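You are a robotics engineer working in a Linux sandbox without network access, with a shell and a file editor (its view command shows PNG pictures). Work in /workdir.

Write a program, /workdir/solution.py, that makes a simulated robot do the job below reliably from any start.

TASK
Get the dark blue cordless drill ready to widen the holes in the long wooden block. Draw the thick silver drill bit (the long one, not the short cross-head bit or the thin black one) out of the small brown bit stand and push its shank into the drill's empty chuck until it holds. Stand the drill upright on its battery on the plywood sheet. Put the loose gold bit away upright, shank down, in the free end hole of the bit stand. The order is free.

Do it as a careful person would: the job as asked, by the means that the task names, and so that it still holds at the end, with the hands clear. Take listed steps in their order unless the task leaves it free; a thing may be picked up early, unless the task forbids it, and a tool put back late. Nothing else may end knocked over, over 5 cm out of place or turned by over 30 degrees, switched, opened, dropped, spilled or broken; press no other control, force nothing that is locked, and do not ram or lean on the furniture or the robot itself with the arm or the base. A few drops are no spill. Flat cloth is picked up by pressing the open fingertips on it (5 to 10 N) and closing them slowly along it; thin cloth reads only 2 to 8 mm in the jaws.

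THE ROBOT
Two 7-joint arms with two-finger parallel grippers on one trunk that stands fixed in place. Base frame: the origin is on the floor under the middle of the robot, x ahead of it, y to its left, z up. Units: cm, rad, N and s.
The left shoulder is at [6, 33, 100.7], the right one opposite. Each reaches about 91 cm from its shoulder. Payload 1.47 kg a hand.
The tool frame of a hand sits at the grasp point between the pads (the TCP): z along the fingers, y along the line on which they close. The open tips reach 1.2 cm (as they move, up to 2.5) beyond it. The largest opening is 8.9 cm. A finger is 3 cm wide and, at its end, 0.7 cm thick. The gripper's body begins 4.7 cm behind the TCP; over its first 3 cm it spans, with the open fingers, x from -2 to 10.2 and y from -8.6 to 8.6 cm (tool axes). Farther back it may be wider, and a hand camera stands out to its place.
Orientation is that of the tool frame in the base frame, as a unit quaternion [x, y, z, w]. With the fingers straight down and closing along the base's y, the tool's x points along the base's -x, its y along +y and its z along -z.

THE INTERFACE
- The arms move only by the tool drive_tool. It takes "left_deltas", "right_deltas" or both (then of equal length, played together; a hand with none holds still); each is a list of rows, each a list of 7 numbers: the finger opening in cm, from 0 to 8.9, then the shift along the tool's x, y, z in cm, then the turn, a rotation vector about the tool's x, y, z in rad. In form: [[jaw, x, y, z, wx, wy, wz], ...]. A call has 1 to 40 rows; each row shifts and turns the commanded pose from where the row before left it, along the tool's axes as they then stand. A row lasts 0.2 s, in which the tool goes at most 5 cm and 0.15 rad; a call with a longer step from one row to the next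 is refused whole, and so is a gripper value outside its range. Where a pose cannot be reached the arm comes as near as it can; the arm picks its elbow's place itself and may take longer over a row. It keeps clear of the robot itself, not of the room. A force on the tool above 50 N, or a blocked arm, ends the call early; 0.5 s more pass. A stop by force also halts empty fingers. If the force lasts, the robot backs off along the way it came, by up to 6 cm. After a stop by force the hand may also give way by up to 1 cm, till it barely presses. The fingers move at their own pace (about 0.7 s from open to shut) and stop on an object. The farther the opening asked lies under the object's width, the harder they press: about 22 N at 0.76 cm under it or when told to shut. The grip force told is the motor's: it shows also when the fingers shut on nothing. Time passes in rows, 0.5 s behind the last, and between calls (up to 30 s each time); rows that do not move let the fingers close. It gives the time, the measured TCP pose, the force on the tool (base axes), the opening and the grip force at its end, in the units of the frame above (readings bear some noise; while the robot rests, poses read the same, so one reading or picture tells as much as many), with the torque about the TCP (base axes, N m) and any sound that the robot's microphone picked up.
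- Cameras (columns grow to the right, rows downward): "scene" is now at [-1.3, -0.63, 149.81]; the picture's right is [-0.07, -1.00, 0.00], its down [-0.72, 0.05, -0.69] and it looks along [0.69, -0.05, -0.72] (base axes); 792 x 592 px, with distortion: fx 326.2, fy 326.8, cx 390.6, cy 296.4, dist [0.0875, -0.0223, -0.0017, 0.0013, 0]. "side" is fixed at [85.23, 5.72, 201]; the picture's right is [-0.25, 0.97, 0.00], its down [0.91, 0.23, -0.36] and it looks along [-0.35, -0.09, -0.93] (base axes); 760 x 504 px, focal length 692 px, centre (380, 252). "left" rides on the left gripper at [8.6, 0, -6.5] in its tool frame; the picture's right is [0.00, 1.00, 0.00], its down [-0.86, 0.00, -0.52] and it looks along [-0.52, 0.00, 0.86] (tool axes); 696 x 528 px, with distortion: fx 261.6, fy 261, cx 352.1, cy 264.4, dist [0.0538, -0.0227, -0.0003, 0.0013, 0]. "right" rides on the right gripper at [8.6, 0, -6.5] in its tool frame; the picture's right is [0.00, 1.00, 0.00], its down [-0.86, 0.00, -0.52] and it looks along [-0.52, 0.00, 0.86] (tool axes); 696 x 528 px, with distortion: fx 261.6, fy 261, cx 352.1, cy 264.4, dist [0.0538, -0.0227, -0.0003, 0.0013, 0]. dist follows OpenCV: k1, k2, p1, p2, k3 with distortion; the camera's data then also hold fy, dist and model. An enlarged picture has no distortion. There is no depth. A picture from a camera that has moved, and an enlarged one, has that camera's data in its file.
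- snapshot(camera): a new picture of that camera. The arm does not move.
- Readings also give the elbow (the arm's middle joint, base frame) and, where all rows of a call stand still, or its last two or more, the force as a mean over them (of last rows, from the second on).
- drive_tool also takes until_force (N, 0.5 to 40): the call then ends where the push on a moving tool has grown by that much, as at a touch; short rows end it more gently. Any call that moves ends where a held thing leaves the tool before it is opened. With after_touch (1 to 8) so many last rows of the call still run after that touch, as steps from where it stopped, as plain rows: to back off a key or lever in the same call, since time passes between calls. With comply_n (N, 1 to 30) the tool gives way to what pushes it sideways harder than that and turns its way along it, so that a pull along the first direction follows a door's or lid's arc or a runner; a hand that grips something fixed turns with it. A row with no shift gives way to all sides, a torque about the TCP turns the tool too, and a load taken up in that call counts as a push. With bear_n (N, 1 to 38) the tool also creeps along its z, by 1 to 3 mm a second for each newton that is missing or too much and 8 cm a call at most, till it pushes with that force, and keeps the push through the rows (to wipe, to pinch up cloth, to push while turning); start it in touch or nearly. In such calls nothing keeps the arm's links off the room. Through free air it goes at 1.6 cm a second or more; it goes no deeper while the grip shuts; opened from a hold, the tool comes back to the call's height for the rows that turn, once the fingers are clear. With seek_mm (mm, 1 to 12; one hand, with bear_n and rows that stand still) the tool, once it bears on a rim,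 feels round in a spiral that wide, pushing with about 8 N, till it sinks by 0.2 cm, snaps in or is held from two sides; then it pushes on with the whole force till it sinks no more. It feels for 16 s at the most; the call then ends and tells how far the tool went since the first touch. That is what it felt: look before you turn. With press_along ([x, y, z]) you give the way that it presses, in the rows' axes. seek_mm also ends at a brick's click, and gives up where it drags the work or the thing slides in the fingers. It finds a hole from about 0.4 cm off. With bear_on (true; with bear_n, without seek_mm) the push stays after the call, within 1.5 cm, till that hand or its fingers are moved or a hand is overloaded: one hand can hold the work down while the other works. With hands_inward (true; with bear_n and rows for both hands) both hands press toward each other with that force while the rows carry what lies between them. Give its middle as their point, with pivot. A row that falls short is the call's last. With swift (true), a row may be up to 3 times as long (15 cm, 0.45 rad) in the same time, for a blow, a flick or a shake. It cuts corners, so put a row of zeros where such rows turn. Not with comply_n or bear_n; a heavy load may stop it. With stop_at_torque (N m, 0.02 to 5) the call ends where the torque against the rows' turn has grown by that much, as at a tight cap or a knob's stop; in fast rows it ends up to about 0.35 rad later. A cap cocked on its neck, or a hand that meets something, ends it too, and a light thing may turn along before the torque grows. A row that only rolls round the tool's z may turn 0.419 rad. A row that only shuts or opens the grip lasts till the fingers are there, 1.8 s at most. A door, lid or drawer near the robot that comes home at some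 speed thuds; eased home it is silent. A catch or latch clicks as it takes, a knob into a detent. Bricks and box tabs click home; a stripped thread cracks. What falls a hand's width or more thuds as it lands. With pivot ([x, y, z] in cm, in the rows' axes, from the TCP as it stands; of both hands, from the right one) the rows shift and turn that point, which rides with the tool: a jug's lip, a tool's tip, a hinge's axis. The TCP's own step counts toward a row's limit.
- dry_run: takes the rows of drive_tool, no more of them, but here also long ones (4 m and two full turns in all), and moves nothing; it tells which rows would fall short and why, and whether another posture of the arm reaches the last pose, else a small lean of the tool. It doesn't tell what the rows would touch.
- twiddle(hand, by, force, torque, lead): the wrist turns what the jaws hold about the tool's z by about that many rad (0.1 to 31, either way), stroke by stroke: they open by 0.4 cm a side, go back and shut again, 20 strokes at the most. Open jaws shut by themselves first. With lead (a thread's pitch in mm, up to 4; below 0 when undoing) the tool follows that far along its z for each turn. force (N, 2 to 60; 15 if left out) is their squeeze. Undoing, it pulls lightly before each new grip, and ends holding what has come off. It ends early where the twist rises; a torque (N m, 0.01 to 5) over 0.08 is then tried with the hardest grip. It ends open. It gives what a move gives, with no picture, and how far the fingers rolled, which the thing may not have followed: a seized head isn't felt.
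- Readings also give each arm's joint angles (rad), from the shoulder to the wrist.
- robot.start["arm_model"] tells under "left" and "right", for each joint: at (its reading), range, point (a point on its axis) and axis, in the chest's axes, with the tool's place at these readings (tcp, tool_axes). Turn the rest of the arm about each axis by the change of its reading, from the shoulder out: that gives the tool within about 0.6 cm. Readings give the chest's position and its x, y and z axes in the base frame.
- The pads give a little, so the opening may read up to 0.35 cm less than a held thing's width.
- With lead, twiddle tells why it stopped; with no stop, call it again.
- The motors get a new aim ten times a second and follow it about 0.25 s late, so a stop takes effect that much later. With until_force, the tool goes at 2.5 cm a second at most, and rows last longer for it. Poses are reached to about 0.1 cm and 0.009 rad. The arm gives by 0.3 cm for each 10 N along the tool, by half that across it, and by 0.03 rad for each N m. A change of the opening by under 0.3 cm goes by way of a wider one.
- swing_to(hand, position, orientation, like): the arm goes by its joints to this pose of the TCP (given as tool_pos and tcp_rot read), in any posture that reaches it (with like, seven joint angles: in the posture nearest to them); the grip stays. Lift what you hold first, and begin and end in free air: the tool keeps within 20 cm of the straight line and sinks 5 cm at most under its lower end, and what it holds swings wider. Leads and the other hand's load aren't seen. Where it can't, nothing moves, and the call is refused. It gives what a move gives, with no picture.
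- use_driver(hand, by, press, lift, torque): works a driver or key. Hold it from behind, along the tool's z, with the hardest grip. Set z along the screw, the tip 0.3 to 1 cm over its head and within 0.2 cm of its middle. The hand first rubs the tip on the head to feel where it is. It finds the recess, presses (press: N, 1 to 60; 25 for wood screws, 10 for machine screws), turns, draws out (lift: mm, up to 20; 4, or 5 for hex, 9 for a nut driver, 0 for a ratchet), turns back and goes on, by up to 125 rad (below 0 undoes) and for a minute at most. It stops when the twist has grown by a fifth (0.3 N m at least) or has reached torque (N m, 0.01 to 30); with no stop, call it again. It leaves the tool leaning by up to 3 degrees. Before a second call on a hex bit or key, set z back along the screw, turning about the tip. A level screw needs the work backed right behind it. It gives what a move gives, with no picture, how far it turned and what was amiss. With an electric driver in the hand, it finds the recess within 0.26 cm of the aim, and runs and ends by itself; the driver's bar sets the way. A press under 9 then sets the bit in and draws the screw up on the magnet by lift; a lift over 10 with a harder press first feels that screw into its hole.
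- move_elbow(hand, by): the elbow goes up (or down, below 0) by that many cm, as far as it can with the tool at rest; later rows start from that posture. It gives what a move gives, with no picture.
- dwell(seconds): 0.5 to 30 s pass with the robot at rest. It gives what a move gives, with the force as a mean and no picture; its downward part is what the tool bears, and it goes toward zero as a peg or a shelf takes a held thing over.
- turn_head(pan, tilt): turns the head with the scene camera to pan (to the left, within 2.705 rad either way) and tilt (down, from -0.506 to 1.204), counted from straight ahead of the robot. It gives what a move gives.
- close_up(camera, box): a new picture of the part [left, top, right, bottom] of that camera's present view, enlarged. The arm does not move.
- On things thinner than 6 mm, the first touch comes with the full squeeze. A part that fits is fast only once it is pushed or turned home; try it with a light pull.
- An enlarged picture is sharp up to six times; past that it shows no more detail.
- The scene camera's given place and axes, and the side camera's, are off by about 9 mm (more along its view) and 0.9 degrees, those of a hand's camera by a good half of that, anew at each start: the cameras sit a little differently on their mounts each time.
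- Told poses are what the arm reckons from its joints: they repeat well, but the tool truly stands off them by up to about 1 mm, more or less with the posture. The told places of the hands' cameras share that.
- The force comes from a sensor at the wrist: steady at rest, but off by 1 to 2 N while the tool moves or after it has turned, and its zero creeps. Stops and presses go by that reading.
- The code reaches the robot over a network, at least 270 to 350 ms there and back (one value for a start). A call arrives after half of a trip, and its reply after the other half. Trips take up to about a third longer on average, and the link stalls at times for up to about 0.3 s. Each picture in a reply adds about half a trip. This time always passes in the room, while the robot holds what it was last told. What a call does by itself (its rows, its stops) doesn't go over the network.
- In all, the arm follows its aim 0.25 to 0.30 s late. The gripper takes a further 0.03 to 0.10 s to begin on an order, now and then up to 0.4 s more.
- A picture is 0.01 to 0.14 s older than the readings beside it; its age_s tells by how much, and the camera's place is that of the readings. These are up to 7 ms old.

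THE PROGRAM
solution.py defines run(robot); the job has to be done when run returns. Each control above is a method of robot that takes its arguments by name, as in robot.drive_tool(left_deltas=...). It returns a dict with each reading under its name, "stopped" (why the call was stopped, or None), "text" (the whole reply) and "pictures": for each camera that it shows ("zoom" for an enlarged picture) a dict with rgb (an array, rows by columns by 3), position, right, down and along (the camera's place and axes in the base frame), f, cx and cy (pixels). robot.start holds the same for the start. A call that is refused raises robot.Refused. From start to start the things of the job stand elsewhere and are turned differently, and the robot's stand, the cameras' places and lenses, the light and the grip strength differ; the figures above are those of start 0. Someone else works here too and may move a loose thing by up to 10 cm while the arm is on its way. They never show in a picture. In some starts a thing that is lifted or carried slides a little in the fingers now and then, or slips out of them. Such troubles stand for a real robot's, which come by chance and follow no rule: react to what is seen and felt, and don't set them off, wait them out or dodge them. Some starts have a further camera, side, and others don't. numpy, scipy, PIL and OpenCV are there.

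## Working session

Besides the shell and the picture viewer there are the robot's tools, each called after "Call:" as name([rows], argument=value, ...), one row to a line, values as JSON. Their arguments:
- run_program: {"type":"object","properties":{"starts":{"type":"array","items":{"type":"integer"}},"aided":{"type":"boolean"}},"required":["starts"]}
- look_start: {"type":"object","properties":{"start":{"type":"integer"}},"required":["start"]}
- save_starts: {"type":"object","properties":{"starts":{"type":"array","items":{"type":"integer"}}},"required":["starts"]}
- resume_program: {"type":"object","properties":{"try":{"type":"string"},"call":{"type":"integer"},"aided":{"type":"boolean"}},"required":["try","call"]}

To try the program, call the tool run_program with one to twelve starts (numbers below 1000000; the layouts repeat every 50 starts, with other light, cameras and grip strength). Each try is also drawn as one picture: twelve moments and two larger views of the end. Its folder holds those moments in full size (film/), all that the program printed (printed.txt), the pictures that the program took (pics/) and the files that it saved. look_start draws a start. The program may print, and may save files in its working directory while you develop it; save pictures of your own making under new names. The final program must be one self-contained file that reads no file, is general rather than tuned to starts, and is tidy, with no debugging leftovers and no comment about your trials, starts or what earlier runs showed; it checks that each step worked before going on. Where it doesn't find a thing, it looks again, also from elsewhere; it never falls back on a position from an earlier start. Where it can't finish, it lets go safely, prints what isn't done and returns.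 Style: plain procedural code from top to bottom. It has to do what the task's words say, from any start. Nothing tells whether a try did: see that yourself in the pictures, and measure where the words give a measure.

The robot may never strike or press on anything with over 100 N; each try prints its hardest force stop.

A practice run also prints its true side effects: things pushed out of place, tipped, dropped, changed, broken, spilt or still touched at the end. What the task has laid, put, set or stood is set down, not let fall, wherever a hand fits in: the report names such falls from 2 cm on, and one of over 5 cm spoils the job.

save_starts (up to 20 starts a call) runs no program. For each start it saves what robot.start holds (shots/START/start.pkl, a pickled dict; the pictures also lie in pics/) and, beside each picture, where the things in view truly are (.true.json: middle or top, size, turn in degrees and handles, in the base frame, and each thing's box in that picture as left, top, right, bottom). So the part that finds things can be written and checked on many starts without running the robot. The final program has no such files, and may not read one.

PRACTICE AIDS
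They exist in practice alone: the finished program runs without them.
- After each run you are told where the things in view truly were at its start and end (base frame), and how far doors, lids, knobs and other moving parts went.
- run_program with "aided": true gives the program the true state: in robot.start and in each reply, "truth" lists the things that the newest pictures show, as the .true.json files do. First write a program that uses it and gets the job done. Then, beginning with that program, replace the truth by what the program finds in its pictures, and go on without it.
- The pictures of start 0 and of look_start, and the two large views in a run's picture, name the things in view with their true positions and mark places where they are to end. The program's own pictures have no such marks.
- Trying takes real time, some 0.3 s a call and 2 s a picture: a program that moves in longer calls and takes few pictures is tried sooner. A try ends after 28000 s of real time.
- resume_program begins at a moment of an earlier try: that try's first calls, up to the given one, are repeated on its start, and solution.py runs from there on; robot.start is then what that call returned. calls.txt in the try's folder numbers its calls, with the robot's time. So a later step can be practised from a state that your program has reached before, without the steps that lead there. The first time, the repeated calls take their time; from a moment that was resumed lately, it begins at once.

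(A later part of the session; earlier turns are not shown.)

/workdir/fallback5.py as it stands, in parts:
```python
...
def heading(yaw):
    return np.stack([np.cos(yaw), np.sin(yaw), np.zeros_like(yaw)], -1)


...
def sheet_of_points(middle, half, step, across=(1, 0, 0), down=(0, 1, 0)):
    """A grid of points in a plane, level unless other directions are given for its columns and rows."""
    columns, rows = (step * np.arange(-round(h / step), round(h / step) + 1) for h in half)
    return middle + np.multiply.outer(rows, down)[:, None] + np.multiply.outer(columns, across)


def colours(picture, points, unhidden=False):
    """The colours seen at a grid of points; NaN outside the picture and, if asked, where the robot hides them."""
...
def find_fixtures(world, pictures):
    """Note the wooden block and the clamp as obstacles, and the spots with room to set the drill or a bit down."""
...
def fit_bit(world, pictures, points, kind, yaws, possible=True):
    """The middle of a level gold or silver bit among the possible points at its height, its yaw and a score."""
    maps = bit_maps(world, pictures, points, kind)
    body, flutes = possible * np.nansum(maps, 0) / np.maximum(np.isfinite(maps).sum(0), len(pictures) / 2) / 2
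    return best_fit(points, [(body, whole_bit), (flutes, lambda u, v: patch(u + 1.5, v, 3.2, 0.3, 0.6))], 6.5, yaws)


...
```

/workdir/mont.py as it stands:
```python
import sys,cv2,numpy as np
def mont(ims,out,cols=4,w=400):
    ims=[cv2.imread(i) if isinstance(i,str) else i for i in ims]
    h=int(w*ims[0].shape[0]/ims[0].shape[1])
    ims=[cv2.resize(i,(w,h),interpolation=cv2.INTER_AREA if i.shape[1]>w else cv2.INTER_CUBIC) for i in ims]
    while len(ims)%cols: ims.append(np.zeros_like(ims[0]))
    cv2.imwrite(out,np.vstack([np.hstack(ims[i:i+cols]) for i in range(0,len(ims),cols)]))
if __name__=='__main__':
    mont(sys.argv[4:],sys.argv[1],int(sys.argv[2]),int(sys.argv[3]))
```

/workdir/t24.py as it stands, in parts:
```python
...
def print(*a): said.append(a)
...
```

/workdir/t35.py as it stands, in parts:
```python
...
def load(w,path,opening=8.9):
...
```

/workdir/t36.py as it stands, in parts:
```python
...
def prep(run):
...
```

Call:
run_program(starts=[229,234,235,236,237,238,239,240,241,242,243,244])

```text
start 229: the program ran to its end; ended at 457 s after 224 calls; force stops 0; side effects: none; picture: runs/066_start229/film.png
truly, at the start (base frame, cm): drill chuck middle [65.0, 21.1, 106.2], turned to -0.0 degrees (shut 0.0, open 360.0); cordless angle drill middle [65.0, 23.1, 94.4], turned -90.0 degrees; plywood sheet top [62.0, -32.0, 76.2], turned 90.0 degrees; gold drill bit middle [54.7, 10.0, 75.3], turned 90.0 degrees; first bit stand hole top [50.1, 14.7, 76.0], turned -99.0 degrees; drill direction switch middle [65.5, 23.9, 96.2], slid to 0.5 (shut -0.5, open 0.5)
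truly, at the end (base frame, cm): drill chuck middle [53.2, -31.3, 107.4], turned to -0.6 degrees (shut 0.0, open 360.0); cordless angle drill middle [54.8, -32.5, 95.6], turned 144.0 degrees; plywood sheet top [62.0, -32.0, 76.2], turned 90.0 degrees; gold drill bit middle [50.2, 14.8, 80.7], turned -62.0 degrees; first bit stand hole top [50.2, 14.8, 76.0], turned -100.0 degrees; thick silver drill bit middle [49.7, -28.7, 107.4], turned -126.0 degrees; drill direction switch middle [55.2, -33.3, 97.4], slid to 0.5 (shut -0.5, open 0.5); drill trigger middle [54.5, -32.2, 94.1], slid to -0.0 (shut 0.0, open 0.7)
truly, parts that move: drill chuck turns from 0 (shut) to 360 (open) degrees: -0 at the start, -0.6 to -0 on the way, -0.6 at the end; drill direction switch slides from -5 (shut) to 5 (open) mm: 5 at the start, 5 to 5 on the way, 5 at the end; drill trigger slides from 0 (shut) to 7 (open) mm: -0 at the start, -0 to -0 on the way, -0 at the end; sleep key slides from 0 (shut) to 2 (open) mm: -0 at the start, -0 to -0 on the way, -0 at the end; mute key slides from 0 (shut) to 2 (open) mm: -0 at the start, -0 to -0 on the way, -0 at the end; quieter key slides from 0 (shut) to 2 (open) mm: -0 at the start, -0 to -0 on the way, -0 at the end; louder key slides from 0 (shut) to 2 (open) mm: -0 at the start, -0 to -0 on the way, -0 at the end; escape key slides from 0 (shut) to 4 (open) mm: -0 at the start, -0 to -0 on the way, -0 at the end

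start 234: the program ran to its end; ended at 513 s after 256 calls; force stops 0; side effects: none; picture: runs/066_start234/film.png
truly, at the start (base frame, cm): drill chuck middle [70.0, 21.0, 106.2], turned to -0.0 degrees (shut 0.0, open 360.0); cordless angle drill middle [70.0, 23.1, 94.4], turned -90.0 degrees; plywood sheet top [67.0, -32.0, 76.2], turned 90.0 degrees; gold drill bit middle [59.8, 10.0, 75.3], turned 90.0 degrees; first bit stand hole top [70.2, 2.0, 76.0], turned -86.0 degrees
truly, at the end (base frame, cm): drill chuck middle [54.3, -29.8, 107.4], turned to -0.2 degrees (shut 0.0, open 360.0); cordless angle drill middle [55.8, -31.1, 95.6], turned 142.0 degrees; plywood sheet top [67.0, -32.0, 76.2], turned 90.0 degrees; gold drill bit middle [70.3, 1.9, 80.7], turned 40.0 degrees; first bit stand hole top [70.2, 2.0, 76.0], turned -86.0 degrees; thick silver drill bit middle [50.9, -27.2, 107.4], turned 52.0 degrees; drill direction switch middle [56.2, -32.0, 97.4], slid to 0.5 (shut -0.5, open 0.5); drill trigger middle [55.5, -30.8, 94.1], slid to -0.0 (shut 0.0, open 0.7)
truly, parts that move: drill chuck turns from 0 (shut) to 360 (open) degrees: -0 at the start, -0.2 to -0 on the way, -0.2 at the end; drill direction switch slides from -5 (shut) to 5 (open) mm: 5 at the start, 5 to 5 on the way, 5 at the end; drill trigger slides from 0 (shut) to 7 (open) mm: -0 at the start, -0 to -0 on the way, -0 at the end; sleep key slides from 0 (shut) to 2 (open) mm: -0 at the start, -0 to -0 on the way, -0 at the end; mute key slides from 0 (shut) to 2 (open) mm: -0 at the start, -0 to -0 on the way, -0 at the end; zoom key slides from 0 (shut) to 2 (open) mm: -0 at the start, -0 to -0 on the way, -0 at the end; escape key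 slides from 0 (shut) to 4 (open) mm: -0 at the start, -0 to -0 on the way, -0 at the end; sliding clamp jaw slides from 0 (shut) to 135 (open) mm: 41.7 at the start, 41.7 to 41.7 on the way, 41.7 at the end

start 235: the program ran to its end; ended at 537 s after 263 calls; force stops 0; side effects: none; picture: runs/066_start235/film.png
truly, at the start (base frame, cm): drill chuck middle [65.0, 26.0, 106.2], turned to -0.0 degrees (shut 0.0, open 360.0); cordless angle drill middle [65.0, 28.1, 94.4], turned -90.0 degrees; plywood sheet top [62.0, -27.0, 76.2], turned 90.0 degrees; gold drill bit middle [54.8, 15.0, 75.3], turned 90.0 degrees; first bit stand hole top [54.7, 28.6, 76.0], turned 33.0 degrees
truly, at the end (base frame, cm): drill chuck middle [53.5, -24.9, 107.4], turned to -1.6 degrees (shut 0.0, open 360.0); cordless angle drill middle [54.9, -26.3, 95.6], turned 136.0 degrees; plywood sheet top [62.0, -27.0, 76.2], turned 90.0 degrees; gold drill bit middle [54.7, 28.5, 80.7], turned -17.0 degrees; first bit stand hole top [54.7, 28.6, 76.0], turned 33.0 degrees; thick silver drill bit middle [50.4, -21.9, 107.4], turned 46.0 degrees; drill direction switch middle [55.2, -27.2, 97.4], slid to 0.5 (shut -0.5, open 0.5); drill trigger middle [54.6, -26.0, 94.1], slid to -0.0 (shut 0.0, open 0.7)
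truly, parts that move: drill chuck turns from 0 (shut) to 360 (open) degrees: -0 at the start, -1.6 to -0 on the way, -1.6 at the end; drill direction switch slides from -5 (shut) to 5 (open) mm: 5 at the start, 5 to 5 on the way, 5 at the end; drill trigger slides from 0 (shut) to 7 (open) mm: -0 at the start, -0 to -0 on the way, -0 at the end; sleep key slides from 0 (shut) to 2 (open) mm: -0 at the start, -0 to -0 on the way, -0 at the end; mute key slides from 0 (shut) to 2 (open) mm: -0 at the start, -0 to -0 on the way, -0 at the end; zoom key slides from 0 (shut) to 2 (open) mm: -0 at the start, -0 to -0 on the way, -0 at the end; escape key slides from 0 (shut) to 4 (open) mm: -0 at the start, -0 to -0 on the way, -0 at the end; quieter key slides from 0 (shut) to 2 (open) mm: -0 at the start, -0 to -0 on the way, -0 at the end
Trouble in putting the gold bit away: the fingers missed the gold bit

start 236: the program ran to its end; ended at 516 s after 266 calls; force stops 0; side effects: none; picture: runs/066_start236/film.png
truly, at the start (base frame, cm): drill chuck middle [70.0, 21.1, 106.2], turned to -0.0 degrees (shut 0.0, open 360.0); cordless angle drill middle [70.0, 23.1, 94.4], turned -90.0 degrees; plywood sheet top [67.0, -32.0, 76.2], turned 90.0 degrees; gold drill bit middle [59.7, 10.0, 75.3], turned 90.0 degrees; first bit stand hole top [46.8, 19.2, 76.0], turned -161.0 degrees; drill direction switch middle [70.5, 23.9, 96.2], slid to 0.5 (shut -0.5, open 0.5)
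truly, at the end (base frame, cm): drill chuck middle [54.1, -29.7, 107.4], turned to -2.7 degrees (shut 0.0, open 360.0); cordless angle drill middle [55.7, -31.0, 95.6], turned 140.0 degrees; plywood sheet top [67.0, -32.0, 76.2], turned 90.0 degrees; gold drill bit middle [46.9, 19.1, 80.7], turned 73.0 degrees; first bit stand hole top [46.8, 19.2, 76.0], turned -160.0 degrees; thick silver drill bit middle [50.8, -26.9, 107.4], turned 50.0 degrees; drill direction switch middle [56.0, -31.9, 97.4], slid to 0.5 (shut -0.5, open 0.5); drill trigger middle [55.4, -30.7, 94.1], slid to -0.0 (shut 0.0, open 0.7)
truly, parts that move: drill chuck turns from 0 (shut) to 360 (open) degrees: -0 at the start, -2.8 to -0 on the way, -2.7 at the end; drill direction switch slides from -5 (shut) to 5 (open) mm: 5 at the start, 5 to 5 on the way, 5 at the end; drill trigger slides from 0 (shut) to 7 (open) mm: -0 at the start, -0 to -0 on the way, -0 at the end; sleep key slides from 0 (shut) to 2 (open) mm: -0 at the start, -0 to -0 on the way, -0 at the end; zoom key slides from 0 (shut) to 2 (open) mm: -0 at the start, -0 to -0 on the way, -0 at the end; escape key slides from 0 (shut) to 4 (open) mm: -0 at the start, -0 to -0 on the way, -0 at the end; mute key slides from 0 (shut) to 2 (open) mm: -0 at the start, -0 to -0 on the way, -0 at the end; sliding clamp jaw slides from 0 (shut) to 135 (open) mm: 41.7 at the start, 41.7 to 41.7 on the way, 41.7 at the end
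Trouble in putting the gold bit away: the fingers missed the gold bit

start 237: the program ran to its end; ended at 466 s after 228 calls; force stops 0; side effects: none; picture: runs/066_start237/film.png
truly, at the start (base frame, cm): drill chuck middle [65.0, 26.0, 106.2], turned to -0.0 degrees (shut 0.0, open 360.0); cordless angle drill middle [65.0, 28.1, 94.4], turned -90.0 degrees; plywood sheet top [62.0, -27.0, 76.2], turned 90.0 degrees; gold drill bit middle [54.8, 15.0, 75.3], turned 90.0 degrees; first bit stand hole top [52.5, 7.9, 76.0], turned 177.0 degrees
truly, at the end (base frame, cm): drill chuck middle [54.6, -25.5, 107.4], turned to -1.1 degrees (shut 0.0, open 360.0); cordless angle drill middle [56.1, -26.9, 95.6], turned 138.0 degrees; plywood sheet top [62.0, -27.0, 76.2], turned 90.0 degrees; gold drill bit middle [52.5, 8.0, 80.7], turned 2.0 degrees; first bit stand hole top [52.5, 7.9, 76.0], turned 177.0 degrees; thick silver drill bit middle [51.4, -22.6, 107.4], turned 48.0 degrees; drill direction switch middle [56.3, -27.8, 97.4], slid to 0.5 (shut -0.5, open 0.5); drill trigger middle [55.7, -26.6, 94.1], slid to -0.0 (shut 0.0, open 0.7)
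truly, parts that move: drill chuck turns from 0 (shut) to 360 (open) degrees: -0 at the start, -1.1 to -0 on the way, -1.1 at the end; drill direction switch slides from -5 (shut) to 5 (open) mm: 5 at the start, 5 to 5 on the way, 5 at the end; drill trigger slides from 0 (shut) to 7 (open) mm: -0 at the start, -0 to -0 on the way, -0 at the end; sleep key slides from 0 (shut) to 2 (open) mm: -0 at the start, -0 to -0 on the way, -0 at the end; mute key slides from 0 (shut) to 2 (open) mm: -0 at the start, -0 to -0 on the way, -0 at the end; zoom key slides from 0 (shut) to 2 (open) mm: -0 at the start, -0 to -0 on the way, -0 at the end; escape key slides from 0 (shut) to 4 (open) mm: -0 at the start, -0 to -0 on the way, -0 at the end; sliding clamp jaw slides from 0 (shut) to 135 (open) mm: 41.7 at the start, 41.7 to 41.7 on the way, 41.7 at the end

start 238: the program ran to its end; ended at 1047 s after 564 calls; force stops 0; side effects: none; picture: runs/066_start238/film.png
truly, at the start (base frame, cm): drill chuck middle [60.0, 21.0, 106.2], turned to -0.0 degrees (shut 0.0, open 360.0); cordless angle drill middle [60.0, 23.1, 94.4], turned -90.0 degrees; plywood sheet top [57.0, -32.0, 76.2], turned 90.0 degrees; gold drill bit middle [49.8, 10.0, 75.3], turned 90.0 degrees; first bit stand hole top [48.7, 4.1, 76.0], turned 175.0 degrees; wooden block middle [50.6, -14.2, 80.6], turned 90.0 degrees; bar clamp middle [37.4, -4.5, 68.1], turned 152.0 degrees; thick silver drill bit middle [55.6, 3.4, 80.7], turned 175.0 degrees; thin black drill bit middle [52.2, 3.8, 80.7], turned 175.0 degrees
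truly, at the end (base frame, cm): drill chuck middle [54.6, -29.9, 107.4], turned to -1.7 degrees (shut 0.0, open 360.0); cordless angle drill middle [56.1, -31.3, 95.6], turned 139.0 degrees; plywood sheet top [57.0, -32.0, 76.2], turned 90.0 degrees; gold drill bit middle [49.8, 10.0, 75.3], turned 90.0 degrees; first bit stand hole top [48.7, 4.1, 76.0], turned 175.0 degrees; thick silver drill bit middle [51.3, -27.1, 107.4], turned 49.0 degrees; drill direction switch middle [56.4, -32.2, 97.4], slid to 0.5 (shut -0.5, open 0.5); drill trigger middle [55.8, -31.0, 94.1], slid to -0.0 (shut 0.0, open 0.7)
truly, parts that move: drill chuck turns from 0 (shut) to 360 (open) degrees: -0 at the start, -1.7 to -0 on the way, -1.7 at the end; drill direction switch slides from -5 (shut) to 5 (open) mm: 5 at the start, 5 to 5 on the way, 5 at the end; drill trigger slides from 0 (shut) to 7 (open) mm: -0 at the start, -0 to -0 on the way, -0 at the end; sleep key slides from 0 (shut) to 2 (open) mm: -0 at the start, -0 to -0 on the way, -0 at the end; mute key slides from 0 (shut) to 2 (open) mm: -0 at the start, -0 to -0 on the way, -0 at the end; quieter key slides from 0 (shut) to 2 (open) mm: -0 at the start, -0 to -0 on the way, -0 at the end; escape key slides from 0 (shut) to 4 (open) mm: -0 at the start, -0 to -0 on the way, -0 at the end; f-one key slides from 0 (shut) to 4 (open) mm: -0 at the start, -0 to -0 on the way, -0 at the end
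Trouble in putting the gold bit away: the gold bit has moved
Trouble in putting the gold bit away: the gold bit has moved
Trouble in putting the gold bit away: the gold bit has moved
Trouble in putting the gold bit away: the gold bit has moved
Trouble in putting the gold bit away: the gold bit has moved
Trouble in putting the gold bit away: the gold bit has moved
Trouble in putting the gold bit away: the gold bit has moved
Trouble in putting the gold bit away: the gold bit has moved
Trouble in putting the gold bit away: the gold bit has moved
Trouble in putting the gold bit away: the gold bit has moved
Trouble in putting the gold bit away: the gold bit has moved
Trouble in putting the gold bit away: the gold bit has moved
Not done: putting the gold bit away

start 239: the program ran to its end; ended at 462 s after 228 calls; force stops 0; side effects: none; picture: runs/066_start239/film.png
truly, at the start (base frame, cm): drill chuck middle [65.0, 21.0, 106.2], turned to -0.0 degrees (shut 0.0, open 360.0); cordless angle drill middle [65.0, 23.1, 94.4], turned -90.0 degrees; plywood sheet top [62.0, -32.0, 76.2], turned 90.0 degrees; gold drill bit middle [54.8, 10.0, 75.3], turned 90.0 degrees; first bit stand hole top [64.0, 2.8, 76.0], turned -3.0 degrees; drill direction switch middle [65.5, 23.9, 96.2], slid to 0.5 (shut -0.5, open 0.5)
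truly, at the end (base frame, cm): drill chuck middle [52.7, -29.7, 107.4], turned to -0.2 degrees (shut 0.0, open 360.0); cordless angle drill middle [54.3, -31.0, 95.6], turned 141.0 degrees; plywood sheet top [62.0, -32.0, 76.2], turned 90.0 degrees; gold drill bit middle [64.1, 2.9, 80.7], turned -3.0 degrees; first bit stand hole top [64.0, 2.8, 76.0], turned -3.0 degrees; thick silver drill bit middle [49.4, -27.0, 107.4], turned -129.0 degrees; drill direction switch middle [54.6, -31.9, 97.4], slid to 0.5 (shut -0.5, open 0.5); drill trigger middle [53.9, -30.7, 94.1], slid to -0.0 (shut 0.0, open 0.7)
truly, parts that move: drill chuck turns from 0 (shut) to 360 (open) degrees: -0 at the start, -0.2 to 0.4 on the way, -0.2 at the end; drill direction switch slides from -5 (shut) to 5 (open) mm: 5 at the start, 5 to 5 on the way, 5 at the end; drill trigger slides from 0 (shut) to 7 (open) mm: -0 at the start, -0 to -0 on the way, -0 at the end; sleep key slides from 0 (shut) to 2 (open) mm: -0 at the start, -0 to -0 on the way, -0 at the end; quieter key slides from 0 (shut) to 2 (open) mm: -0 at the start, -0 to -0 on the way, -0 at the end; louder key slides from 0 (shut) to 2 (open) mm: -0 at the start, -0 to -0 on the way, -0 at the end; mute key slides from 0 (shut) to 2 (open) mm: -0 at the start, -0 to -0 on the way, -0 at the end; zoom key slides from 0 (shut) to 2 (open) mm: -0 at the start, -0 to -0 on the way, -0 at the end

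start 240: the program ran to its end; ended at 691 s after 342 calls; force stops 0; side effects: none; picture: runs/066_start240/film.png
truly, at the start (base frame, cm): drill chuck middle [65.0, 31.1, 106.2], turned to -0.0 degrees (shut 0.0, open 360.0); cordless angle drill middle [65.0, 33.1, 94.4], turned -90.0 degrees; plywood sheet top [62.0, -22.0, 76.2], turned 90.0 degrees; gold drill bit middle [54.7, 20.0, 75.3], turned 90.0 degrees; first bit stand hole top [69.0, 10.7, 76.0], turned -1.0 degrees; wooden block middle [55.7, -4.2, 80.6], turned 90.0 degrees; bar clamp middle [42.4, 5.5, 68.1], turned 152.0 degrees
truly, at the end (base frame, cm): drill chuck middle [47.1, -19.5, 107.4], turned to 4.0 degrees (shut 0.0, open 360.0); cordless angle drill middle [48.5, -21.0, 95.6], turned 135.0 degrees; plywood sheet top [62.0, -22.0, 76.2], turned 90.0 degrees; gold drill bit middle [69.0, 10.8, 80.7], turned -89.0 degrees; first bit stand hole top [69.0, 10.7, 76.0], turned -1.0 degrees; thick silver drill bit middle [44.0, -16.5, 107.4], turned 45.0 degrees; drill direction switch middle [48.7, -21.9, 97.4], slid to 0.5 (shut -0.5, open 0.5); drill trigger middle [48.2, -20.7, 94.1], slid to -0.0 (shut 0.0, open 0.7)
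truly, parts that move: drill chuck turns from 0 (shut) to 360 (open) degrees: -0 at the start, -0 to 4.3 on the way, 4 at the end; drill direction switch slides from -5 (shut) to 5 (open) mm: 5 at the start, 5 to 5 on the way, 5 at the end; drill trigger slides from 0 (shut) to 7 (open) mm: -0 at the start, -0 to -0 on the way, -0 at the end; sleep key slides from 0 (shut) to 2 (open) mm: -0 at the start, -0 to -0 on the way, -0 at the end; mute key slides from 0 (shut) to 2 (open) mm: -0 at the start, -0 to -0 on the way, -0 at the end; zoom key slides from 0 (shut) to 2 (open) mm: -0 at the start, -0 to -0 on the way, -0 at the end; escape key slides from 0 (shut) to 4 (open) mm: -0 at the start, -0 to -0 on the way, -0 at the end; sliding clamp jaw slides from 0 (shut) to 135 (open) mm: 41.7 at the start, 41.7 to 41.7 on the way, 41.7 at the end
Trouble in putting the gold bit away: the fingers missed the gold bit
Trouble in putting the gold bit away: the left arm was stopped on its way

start 241: the program ran to its end; ended at 497 s after 232 calls; force stops 0; side effects: none; picture: runs/066_start241/film.png
truly, at the start (base frame, cm): drill chuck middle [60.0, 31.0, 106.2], turned to -0.0 degrees (shut 0.0, open 360.0); cordless angle drill middle [60.0, 33.1, 94.4], turned -90.0 degrees; plywood sheet top [57.0, -22.0, 76.2], turned 90.0 degrees; gold drill bit middle [49.7, 20.0, 75.3], turned 90.0 degrees; first bit stand hole top [40.0, 35.5, 76.0], turned 106.0 degrees; drill direction switch middle [60.5, 33.9, 96.2], slid to 0.5 (shut -0.5, open 0.5); bar clamp middle [37.4, 5.5, 68.1], turned 152.0 degrees; wooden block middle [50.7, -4.2, 80.6], turned 90.0 degrees
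truly, at the end (base frame, cm): drill chuck middle [53.3, -18.6, 107.4], turned to 3.9 degrees (shut 0.0, open 360.0); cordless angle drill middle [54.9, -19.8, 95.6], turned 142.0 degrees; plywood sheet top [57.0, -22.0, 76.2], turned 90.0 degrees; gold drill bit middle [40.0, 35.5, 80.7], turned 25.0 degrees; first bit stand hole top [40.0, 35.5, 76.0], turned 106.0 degrees; thick silver drill bit middle [49.9, -15.9, 107.4], turned 52.0 degrees; thin black drill bit middle [40.9, 32.1, 80.7], turned 106.0 degrees
truly, parts that move: drill chuck turns from 0 (shut) to 360 (open) degrees: -0 at the start, -0 to 4.1 on the way, 3.9 at the end; drill direction switch slides from -5 (shut) to 5 (open) mm: 5 at the start, 5 to 5 on the way, 5 at the end; drill trigger slides from 0 (shut) to 7 (open) mm: -0 at the start, -0 to -0 on the way, -0 at the end; escape key slides from 0 (shut) to 4 (open) mm: -0 at the start, -0 to -0 on the way, -0 at the end; sleep key slides from 0 (shut) to 2 (open) mm: -0 at the start, -0 to -0 on the way, -0 at the end; mute key slides from 0 (shut) to 2 (open) mm: -0 at the start, -0 to -0 on the way, -0 at the end; quieter key slides from 0 (shut) to 2 (open) mm: -0 at the start, -0 to -0 on the way, -0 at the end; zoom key slides from 0 (shut) to 2 (open) mm: -0 at the start, -0 to -0 on the way, -0 at the end

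start 242: the program ran to its end; ended at 457 s after 222 calls; force stops 0; side effects: none; picture: runs/066_start242/film.png
truly, at the start (base frame, cm): drill chuck middle [65.0, 26.0, 106.2], turned to -0.0 degrees (shut 0.0, open 360.0); cordless angle drill middle [65.0, 28.1, 94.4], turned -90.0 degrees; plywood sheet top [62.0, -27.0, 76.2], turned 90.0 degrees; gold drill bit middle [54.8, 15.0, 75.3], turned 90.0 degrees; first bit stand hole top [56.3, 25.2, 76.0], turned 9.0 degrees; drill direction switch middle [65.5, 28.9, 96.2], slid to 0.5 (shut -0.5, open 0.5); drill trigger middle [65.0, 27.6, 92.9], slid to -0.0 (shut 0.0, open 0.7)
truly, at the end (base frame, cm): drill chuck middle [53.1, -25.7, 107.4], turned to -0.9 degrees (shut 0.0, open 360.0); cordless angle drill middle [54.7, -27.0, 95.6], turned 142.0 degrees; plywood sheet top [62.0, -27.0, 76.2], turned 90.0 degrees; gold drill bit middle [56.2, 25.3, 80.7], turned 1.0 degrees; first bit stand hole top [56.3, 25.2, 76.0], turned 9.0 degrees; thick silver drill bit middle [49.7, -23.1, 107.4], turned 52.0 degrees; drill direction switch middle [55.0, -27.8, 97.4], slid to 0.5 (shut -0.5, open 0.5); drill trigger middle [54.3, -26.7, 94.1], slid to -0.0 (shut 0.0, open 0.7)
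truly, parts that move: drill chuck turns from 0 (shut) to 360 (open) degrees: -0 at the start, -0.9 to -0 on the way, -0.9 at the end; drill direction switch slides from -5 (shut) to 5 (open) mm: 5 at the start, 5 to 5 on the way, 5 at the end; drill trigger slides from 0 (shut) to 7 (open) mm: -0 at the start, -0 to -0 on the way, -0 at the end; mute key slides from 0 (shut) to 2 (open) mm: -0 at the start, -0 to -0 on the way, -0 at the end; sleep key slides from 0 (shut) to 2 (open) mm: -0 at the start, -0 to -0 on the way, -0 at the end; zoom key slides from 0 (shut) to 2 (open) mm: -0 at the start, -0 to -0 on the way, -0 at the end; escape key slides from 0 (shut) to 4 (open) mm: -0 at the start, -0 to -0 on the way, -0 at the end; sliding clamp jaw slides from 0 (shut) to 135 (open) mm: 41.7 at the start, 41.7 to 41.7 on the way, 41.7 at the end

start 243: the program ran to its end; ended at 444 s after 224 calls; force stops 0; side effects: none; picture: runs/066_start243/film.png
truly, at the start (base frame, cm): drill chuck middle [65.0, 26.0, 106.2], turned to -0.0 degrees (shut 0.0, open 360.0); cordless angle drill middle [65.0, 28.1, 94.4], turned -90.0 degrees; plywood sheet top [62.0, -27.0, 76.2], turned 90.0 degrees; gold drill bit middle [54.8, 15.0, 75.3], turned 90.0 degrees; first bit stand hole top [69.4, 7.6, 76.0], turned -8.0 degrees; drill direction switch middle [65.5, 28.9, 96.2], slid to 0.5 (shut -0.5, open 0.5)
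truly, at the end (base frame, cm): drill chuck middle [53.4, -24.7, 107.4], turned to 2.6 degrees (shut 0.0, open 360.0); cordless angle drill middle [55.0, -26.0, 95.6], turned 140.0 degrees; plywood sheet top [62.0, -27.0, 76.2], turned 90.0 degrees; gold drill bit middle [69.4, 7.6, 80.7], turned -5.0 degrees; first bit stand hole top [69.4, 7.6, 76.0], turned -7.0 degrees; thick silver drill bit middle [50.1, -21.9, 107.4], turned -130.0 degrees; drill direction switch middle [55.2, -26.9, 97.4], slid to 0.5 (shut -0.5, open 0.5); drill trigger middle [54.6, -25.7, 94.1], slid to -0.0 (shut 0.0, open 0.7)
truly, parts that move: drill chuck turns from 0 (shut) to 360 (open) degrees: -0 at the start, -0 to 2.6 on the way, 2.6 at the end; drill direction switch slides from -5 (shut) to 5 (open) mm: 5 at the start, 5 to 5 on the way, 5 at the end; drill trigger slides from 0 (shut) to 7 (open) mm: -0 at the start, -0 to -0 on the way, -0 at the end; sleep key slides from 0 (shut) to 2 (open) mm: -0 at the start, -0 to -0 on the way, -0 at the end; mute key slides from 0 (shut) to 2 (open) mm: -0 at the start, -0 to -0 on the way, -0 at the end; zoom key slides from 0 (shut) to 2 (open) mm: -0 at the start, -0 to -0 on the way, -0 at the end; escape key slides from 0 (shut) to 4 (open) mm: -0 at the start, -0 to -0 on the way, -0 at the end; sliding clamp jaw slides from 0 (shut) to 135 (open) mm: 41.7 at the start, 41.7 to 41.7 on the way, 41.7 at the end

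start 244: the program ran to its end; ended at 446 s after 229 calls; force stops 0; side effects: none; picture: runs/066_start244/film.png
truly, at the start (base frame, cm): drill chuck middle [70.0, 21.1, 106.2], turned to -0.0 degrees (shut 0.0, open 360.0); cordless angle drill middle [70.0, 23.1, 94.4], turned -90.0 degrees; plywood sheet top [67.0, -32.0, 76.2], turned 90.0 degrees; gold drill bit middle [59.7, 10.0, 75.3], turned 90.0 degrees; first bit stand hole top [56.7, 25.2, 76.0], turned 74.0 degrees
truly, at the end (base frame, cm): drill chuck middle [51.0, -29.6, 107.4], turned to -0.3 degrees (shut 0.0, open 360.0); cordless angle drill middle [52.6, -30.8, 95.6], turned 143.0 degrees; plywood sheet top [67.0, -32.0, 76.2], turned 90.0 degrees; gold drill bit middle [56.6, 25.2, 80.7], turned -27.0 degrees; first bit stand hole top [56.7, 25.2, 76.0], turned 74.0 degrees; thick silver drill bit middle [47.5, -27.0, 107.4], turned -127.0 degrees; drill direction switch middle [53.0, -31.7, 97.4], slid to 0.5 (shut -0.5, open 0.5); drill trigger middle [52.3, -30.6, 94.1], slid to -0.0 (shut 0.0, open 0.7)
truly, parts that move: drill chuck turns from 0 (shut) to 360 (open) degrees: -0 at the start, -0.3 to 0.8 on the way, -0.3 at the end; drill direction switch slides from -5 (shut) to 5 (open) mm: 5 at the start, 5 to 5 on the way, 5 at the end; drill trigger slides from 0 (shut) to 7 (open) mm: -0 at the start, -0 to -0 on the way, -0 at the end; sleep key slides from 0 (shut) to 2 (open) mm: -0 at the start, -0 to -0 on the way, -0 at the end; mute key slides from 0 (shut) to 2 (open) mm: -0 at the start, -0 to -0 on the way, -0 at the end; escape key slides from 0 (shut) to 4 (open) mm: -0 at the start, -0 to -0 on the way, -0 at the end; zoom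 key slides from 0 (shut) to 2 (open) mm: -0 at the start, -0 to -0 on the way, -0 at the end; sliding clamp jaw slides from 0 (shut) to 135 (open) mm: 41.7 at the start, 41.7 to 41.7 on the way, 41.7 at the end
```

```bash
cd /workdir && cp solution.py fallback6.py; ls runs/066_start238/pics | grep png | sed -n 35,75p | tr '\n' ' '; echo; ls runs/066_start240/pics | grep png | sed -n 35,115p | tr '\n' ' '; python3 mont.py v/m.png 6 300 $(ls runs/066_start238/pics/*.png | sed -n 42,65p)
```

```text
159_left.png 160_zoom.png 177_zoom.png 182_zoom.png 185_zoom.png 189_zoom.png 192_zoom.png 195_zoom.png 198_zoom.png 204_zoom.png 207_zoom.png 210_zoom.png 213_zoom.png 217_zoom.png 223_zoom.png 226_zoom.png 229_zoom.png 232_zoom.png 236_zoom.png 241_zoom.png 244_zoom.png 247_zoom.png 251_zoom.png 254_zoom.png 259_zoom.png 263_zoom.png 266_zoom.png 269_zoom.png 272_zoom.png 278_zoom.png 281_zoom.png 284_zoom.png 287_zoom.png 290_zoom.png 296_zoom.png 299_zoom.png 302_zoom.png 305_zoom.png 308_zoom.png 314_zoom.png 317_zoom.png 
174_left.png 175_zoom.png 192_zoom.png 196_zoom.png 200_zoom.png 203_zoom.png 207_zoom.png 210_zoom.png 213_zoom.png 216_zoom.png 220_zoom.png 223_zoom.png 226_zoom.png 230_zoom.png 234_zoom.png 244_zoom.png 247_zoom.png 250_zoom.png 253_zoom.png 257_zoom.png 260_zoom.png 263_zoom.png 266_zoom.png 270_zoom.png 274_zoom.png 289_zoom.png 292_zoom.png 295_zoom.png 298_zoom.png 301_zoom.png 305_zoom.png 308_zoom.png 311_zoom.png 314_zoom.png 318_zoom.png 333_zoom.png 336_zoom.png 340_zoom.png 343_zoom.png 347_zoom.png 358_left.png 359_zoom.png 361_left.png 362_zoom.png 373_zoom.png 376_zoom.png 379_zoom.png 382_zoom.png 385_zoom.png 
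```

View /workdir/v/m.png

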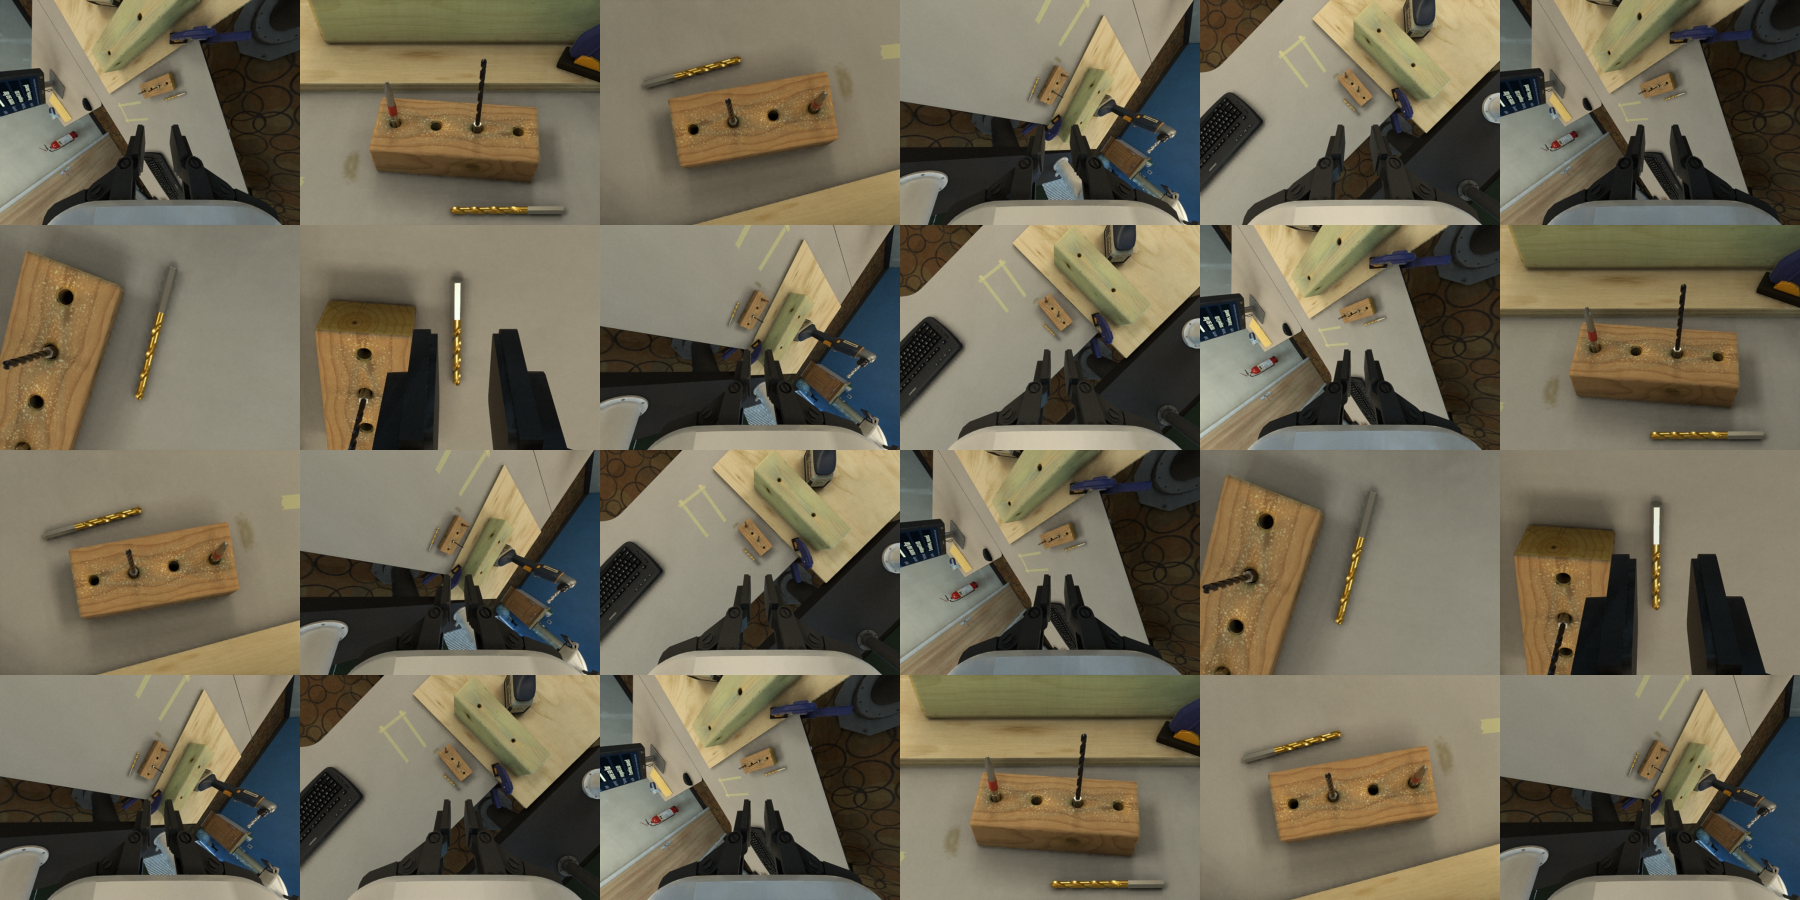

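```bash
cd /workdir && sed -n '/^def travel_gap/,$p' src/b_geom*; cat > t42.py <<'EOF'
from t36 import *
w,ps=prep('066_start238'); find_fixtures(w,ps); P='runs/066_start238/pics/'
near,yaw=np.array([49.8,10,75.35]),np.pi
points, yaws = sheet_of_points(near, (8, 8), 0.06), yaw + np.radians(np.r_[-6:7:1.5, 174:187:1.5])
lane = abs((points - near) @ heading(yaw + np.pi / 2)) < 3
for n in (217,223):
    p=load(w,P+f'{n}_zoom',1.6); print(n,p['pose'][0],p['pose'][1][:,2],fit_bit(w,[p],points,'gold',yaws,lane), np.isnan(colours(p,sheet_of_points(near,(4.7,0.3),0.1),True)).mean())
EOF
python3 t42.py; P=runs/066_start240/pics; python3 mont.py v/m.png 6 300 $P/{230,234,244,247,250,253,257,260,263,266,270,274,289,292,295,298,301,305,308,311,314,318,333,336,340,343,347,359,362}_zoom.png; sed -n 225,262p runs/066_start240/calls.txt | tr '\n' ';'
```

```text
def travel_gap(world, hand, joints):
    """The arm's clearance in these postures, with that of a bit in its fingers, which is also to stay over the desk."""
    gap = arm_gap(world, hand, joints, world['read'][hand + '_opening'])
    if hand == 'left' and holds(world, hand):
        tcp, tool = forward(world['model'][hand], joints)[:2]
        ends = tcp + tool @ world['held'][0]
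        gap = np.min([gap, room_gap(world, ends[:, None], np.ones(1)), np.maximum(0.5 * ends[:, 0] - 16, 2.5)], 0)
    return gap


def travel(world, hand, goal):
    """Go by the joints to a posture, on a detour where the direct way is not clear; tell whether it got there."""
    model, start = world['model'][hand], joints_now(world, hand)
    low, high = model['range'].T
    random = np.random.default_rng(0)
    ends = travel_gap(world, hand, np.array([start, goal]))
    wanted = np.minimum(np.minimum(ends[0] + 0.3 * np.arange(40), ends[1] + 0.3 * np.arange(40)[::-1]) - 0.5, 9)
    best, least = None, np.inf
    for spread in np.linspace(0, 0.8, 150):
        via = np.clip((start + goal) / 2 + spread * random.normal(size=7), low + 0.25, high - 0.25)
        way = np.vstack([np.linspace(start, via, 20), np.linspace(via, goal, 20)])
        gap = travel_gap(world, hand, way)
        tcp = forward(model, way)[0]
        detour = np.linalg.norm(np.diff(tcp, axis=0), axis=1).sum() - np.linalg.norm(tcp[-1] - tcp[0])
        cost = max((wanted - gap).max(), 0) + spread + 0.03 * detour
        if cost < least and gap.min() > min(ends.min() - 0.5, 2):
            best, least = way, cost
        if least < spread + 0.3:
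            break
    if best is None:
        raise Trouble(f'the {hand} arm has no clear way to its next posture')
    done = 0
    while done < 39:
        for stop in range(39, done, -1):
            tcp, tool = forward(model, best[done:stop + 1])[:2]
            straight = abs(best[done:stop + 1] - np.linspace(best[done], best[stop], len(tcp))).max() < 0.08
            bulge = np.linalg.norm(tcp - np.linspace(tcp[0], tcp[-1], len(tcp)), axis=1).max()
            if straight and bulge < 15 and tcp[:, 2].min() > min(tcp[0, 2], tcp[-1, 2]) - 3:
                break
        try:
            world['read'] = world['robot'].swing_to(hand=hand, position=tcp[-1].tolist(), like=best[stop].tolist(),
                                                    orientation=Rotation.from_matrix(tool[-1]).as_quat().tolist())
        except world['robot'].Refused:
            world['refused'].append(best[stop])
            return False
        if world['read']['stopped']:
            raise Trouble(f'the {hand} arm was stopped on its way')
        done = stop
    return True


def reach(world, hand, options, opening, ignore=()):
    """Bring the hand to the beginning of the best of these paths; give that path and its tag."""
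    world['refused'] = []
    for _ in range(8):
        start, path, tag = choose_path(world, hand, options, opening, ignore)
        if start is None:
            break
        if travel(world, hand, start):
            if len(path) == 1 or not falls_short(world, hand, path):
                world['refused'] = []
                return path, tag
            print('dead end', start)
            world['dead ends'].append(start)
    raise Trouble(f'the {hand} arm has no clear way there')


def new_world(robot):
    start = robot.start
    models = {}
    for hand in ('left', 'right'):
        model = {key: np.array(value, float) for key, value in start['arm_model'][hand].items()}
        model['axis'] = unit(model['axis'])
        model['point'] += start['chest position']
        model['tcp'] += start['chest position']
        models[hand] = model
    return {'robot': robot, 'read': start, 'model': models, 'jaw': {'left': WIDE, 'right': WIDE}, 'boxes': {}, 'desk': 75.0,
            'mount': {camera: np.zeros(6) for camera in ('left', 'right', 'scene')}, 'whole': {}, 'refused': [],
            'offset': {'left': np.zeros(3), 'right': np.zeros(3)}, 'fitted': False, 'failures': 0, 'decoys': [],
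            'dead ends': [], 'orders': [order for order in itertools.permutations(range(4)) if order[0] == 0]}


block [ 52.4  -13.2   85.06] 0.0 1.4565079
clamp [36.4  -4.   80.96] 150.0 0.7197516
ply 214 [ 47.   -43.    76.16] [ 62.   -29.    76.16]
217 [54.86 11.38 91.83] [-0.25 -0.07 -0.97] (array([49.62,  9.94, 75.35]), np.float64(3.141592653589793), np.float32(0.85290146)) 0.0
223 [40.54  9.87 90.48] [ 0.  0. -1.] (array([48.18, 10.24, 75.35]), np.float64(3.220132469929538), np.float32(0.24059936)) 0.6451127819548872
225 445.9 s close_up;226 448.4 s swing_to;227 449.5 s drive_tool;228 449.8 s close_up;229 460.7 s swing_to;230 461.7 s drive_tool;231 462.0 s close_up;232 467.0 s swing_to;233 467.3 s dry_run;234 468.7 s drive_tool;235 469.0 s close_up;236 476.2 s drive_tool;237 479.5 s drive_tool;238 480.9 s drive_tool;239 482.8 s drive_tool;240 483.1 s dry_run;241 483.5 s dry_run;242 491.0 s drive_tool;243 491.4 s dry_run;244 491.7 s dry_run;245 494.4 s drive_tool;246 496.0 s drive_tool;247 499.7 s swing_to;248 500.8 s drive_tool;249 501.1 s close_up;250 503.7 s swing_to;251 504.7 s drive_tool;252 505.0 s close_up;253 507.4 s swing_to;254 508.5 s drive_tool;255 508.8 s close_up;256 511.4 s swing_to;257 512.5 s drive_tool;258 512.8 s close_up;259 515.1 s swing_to;260 516.2 s drive_tool;261 516.5 s close_up;262 521.6 s swing_to;
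```

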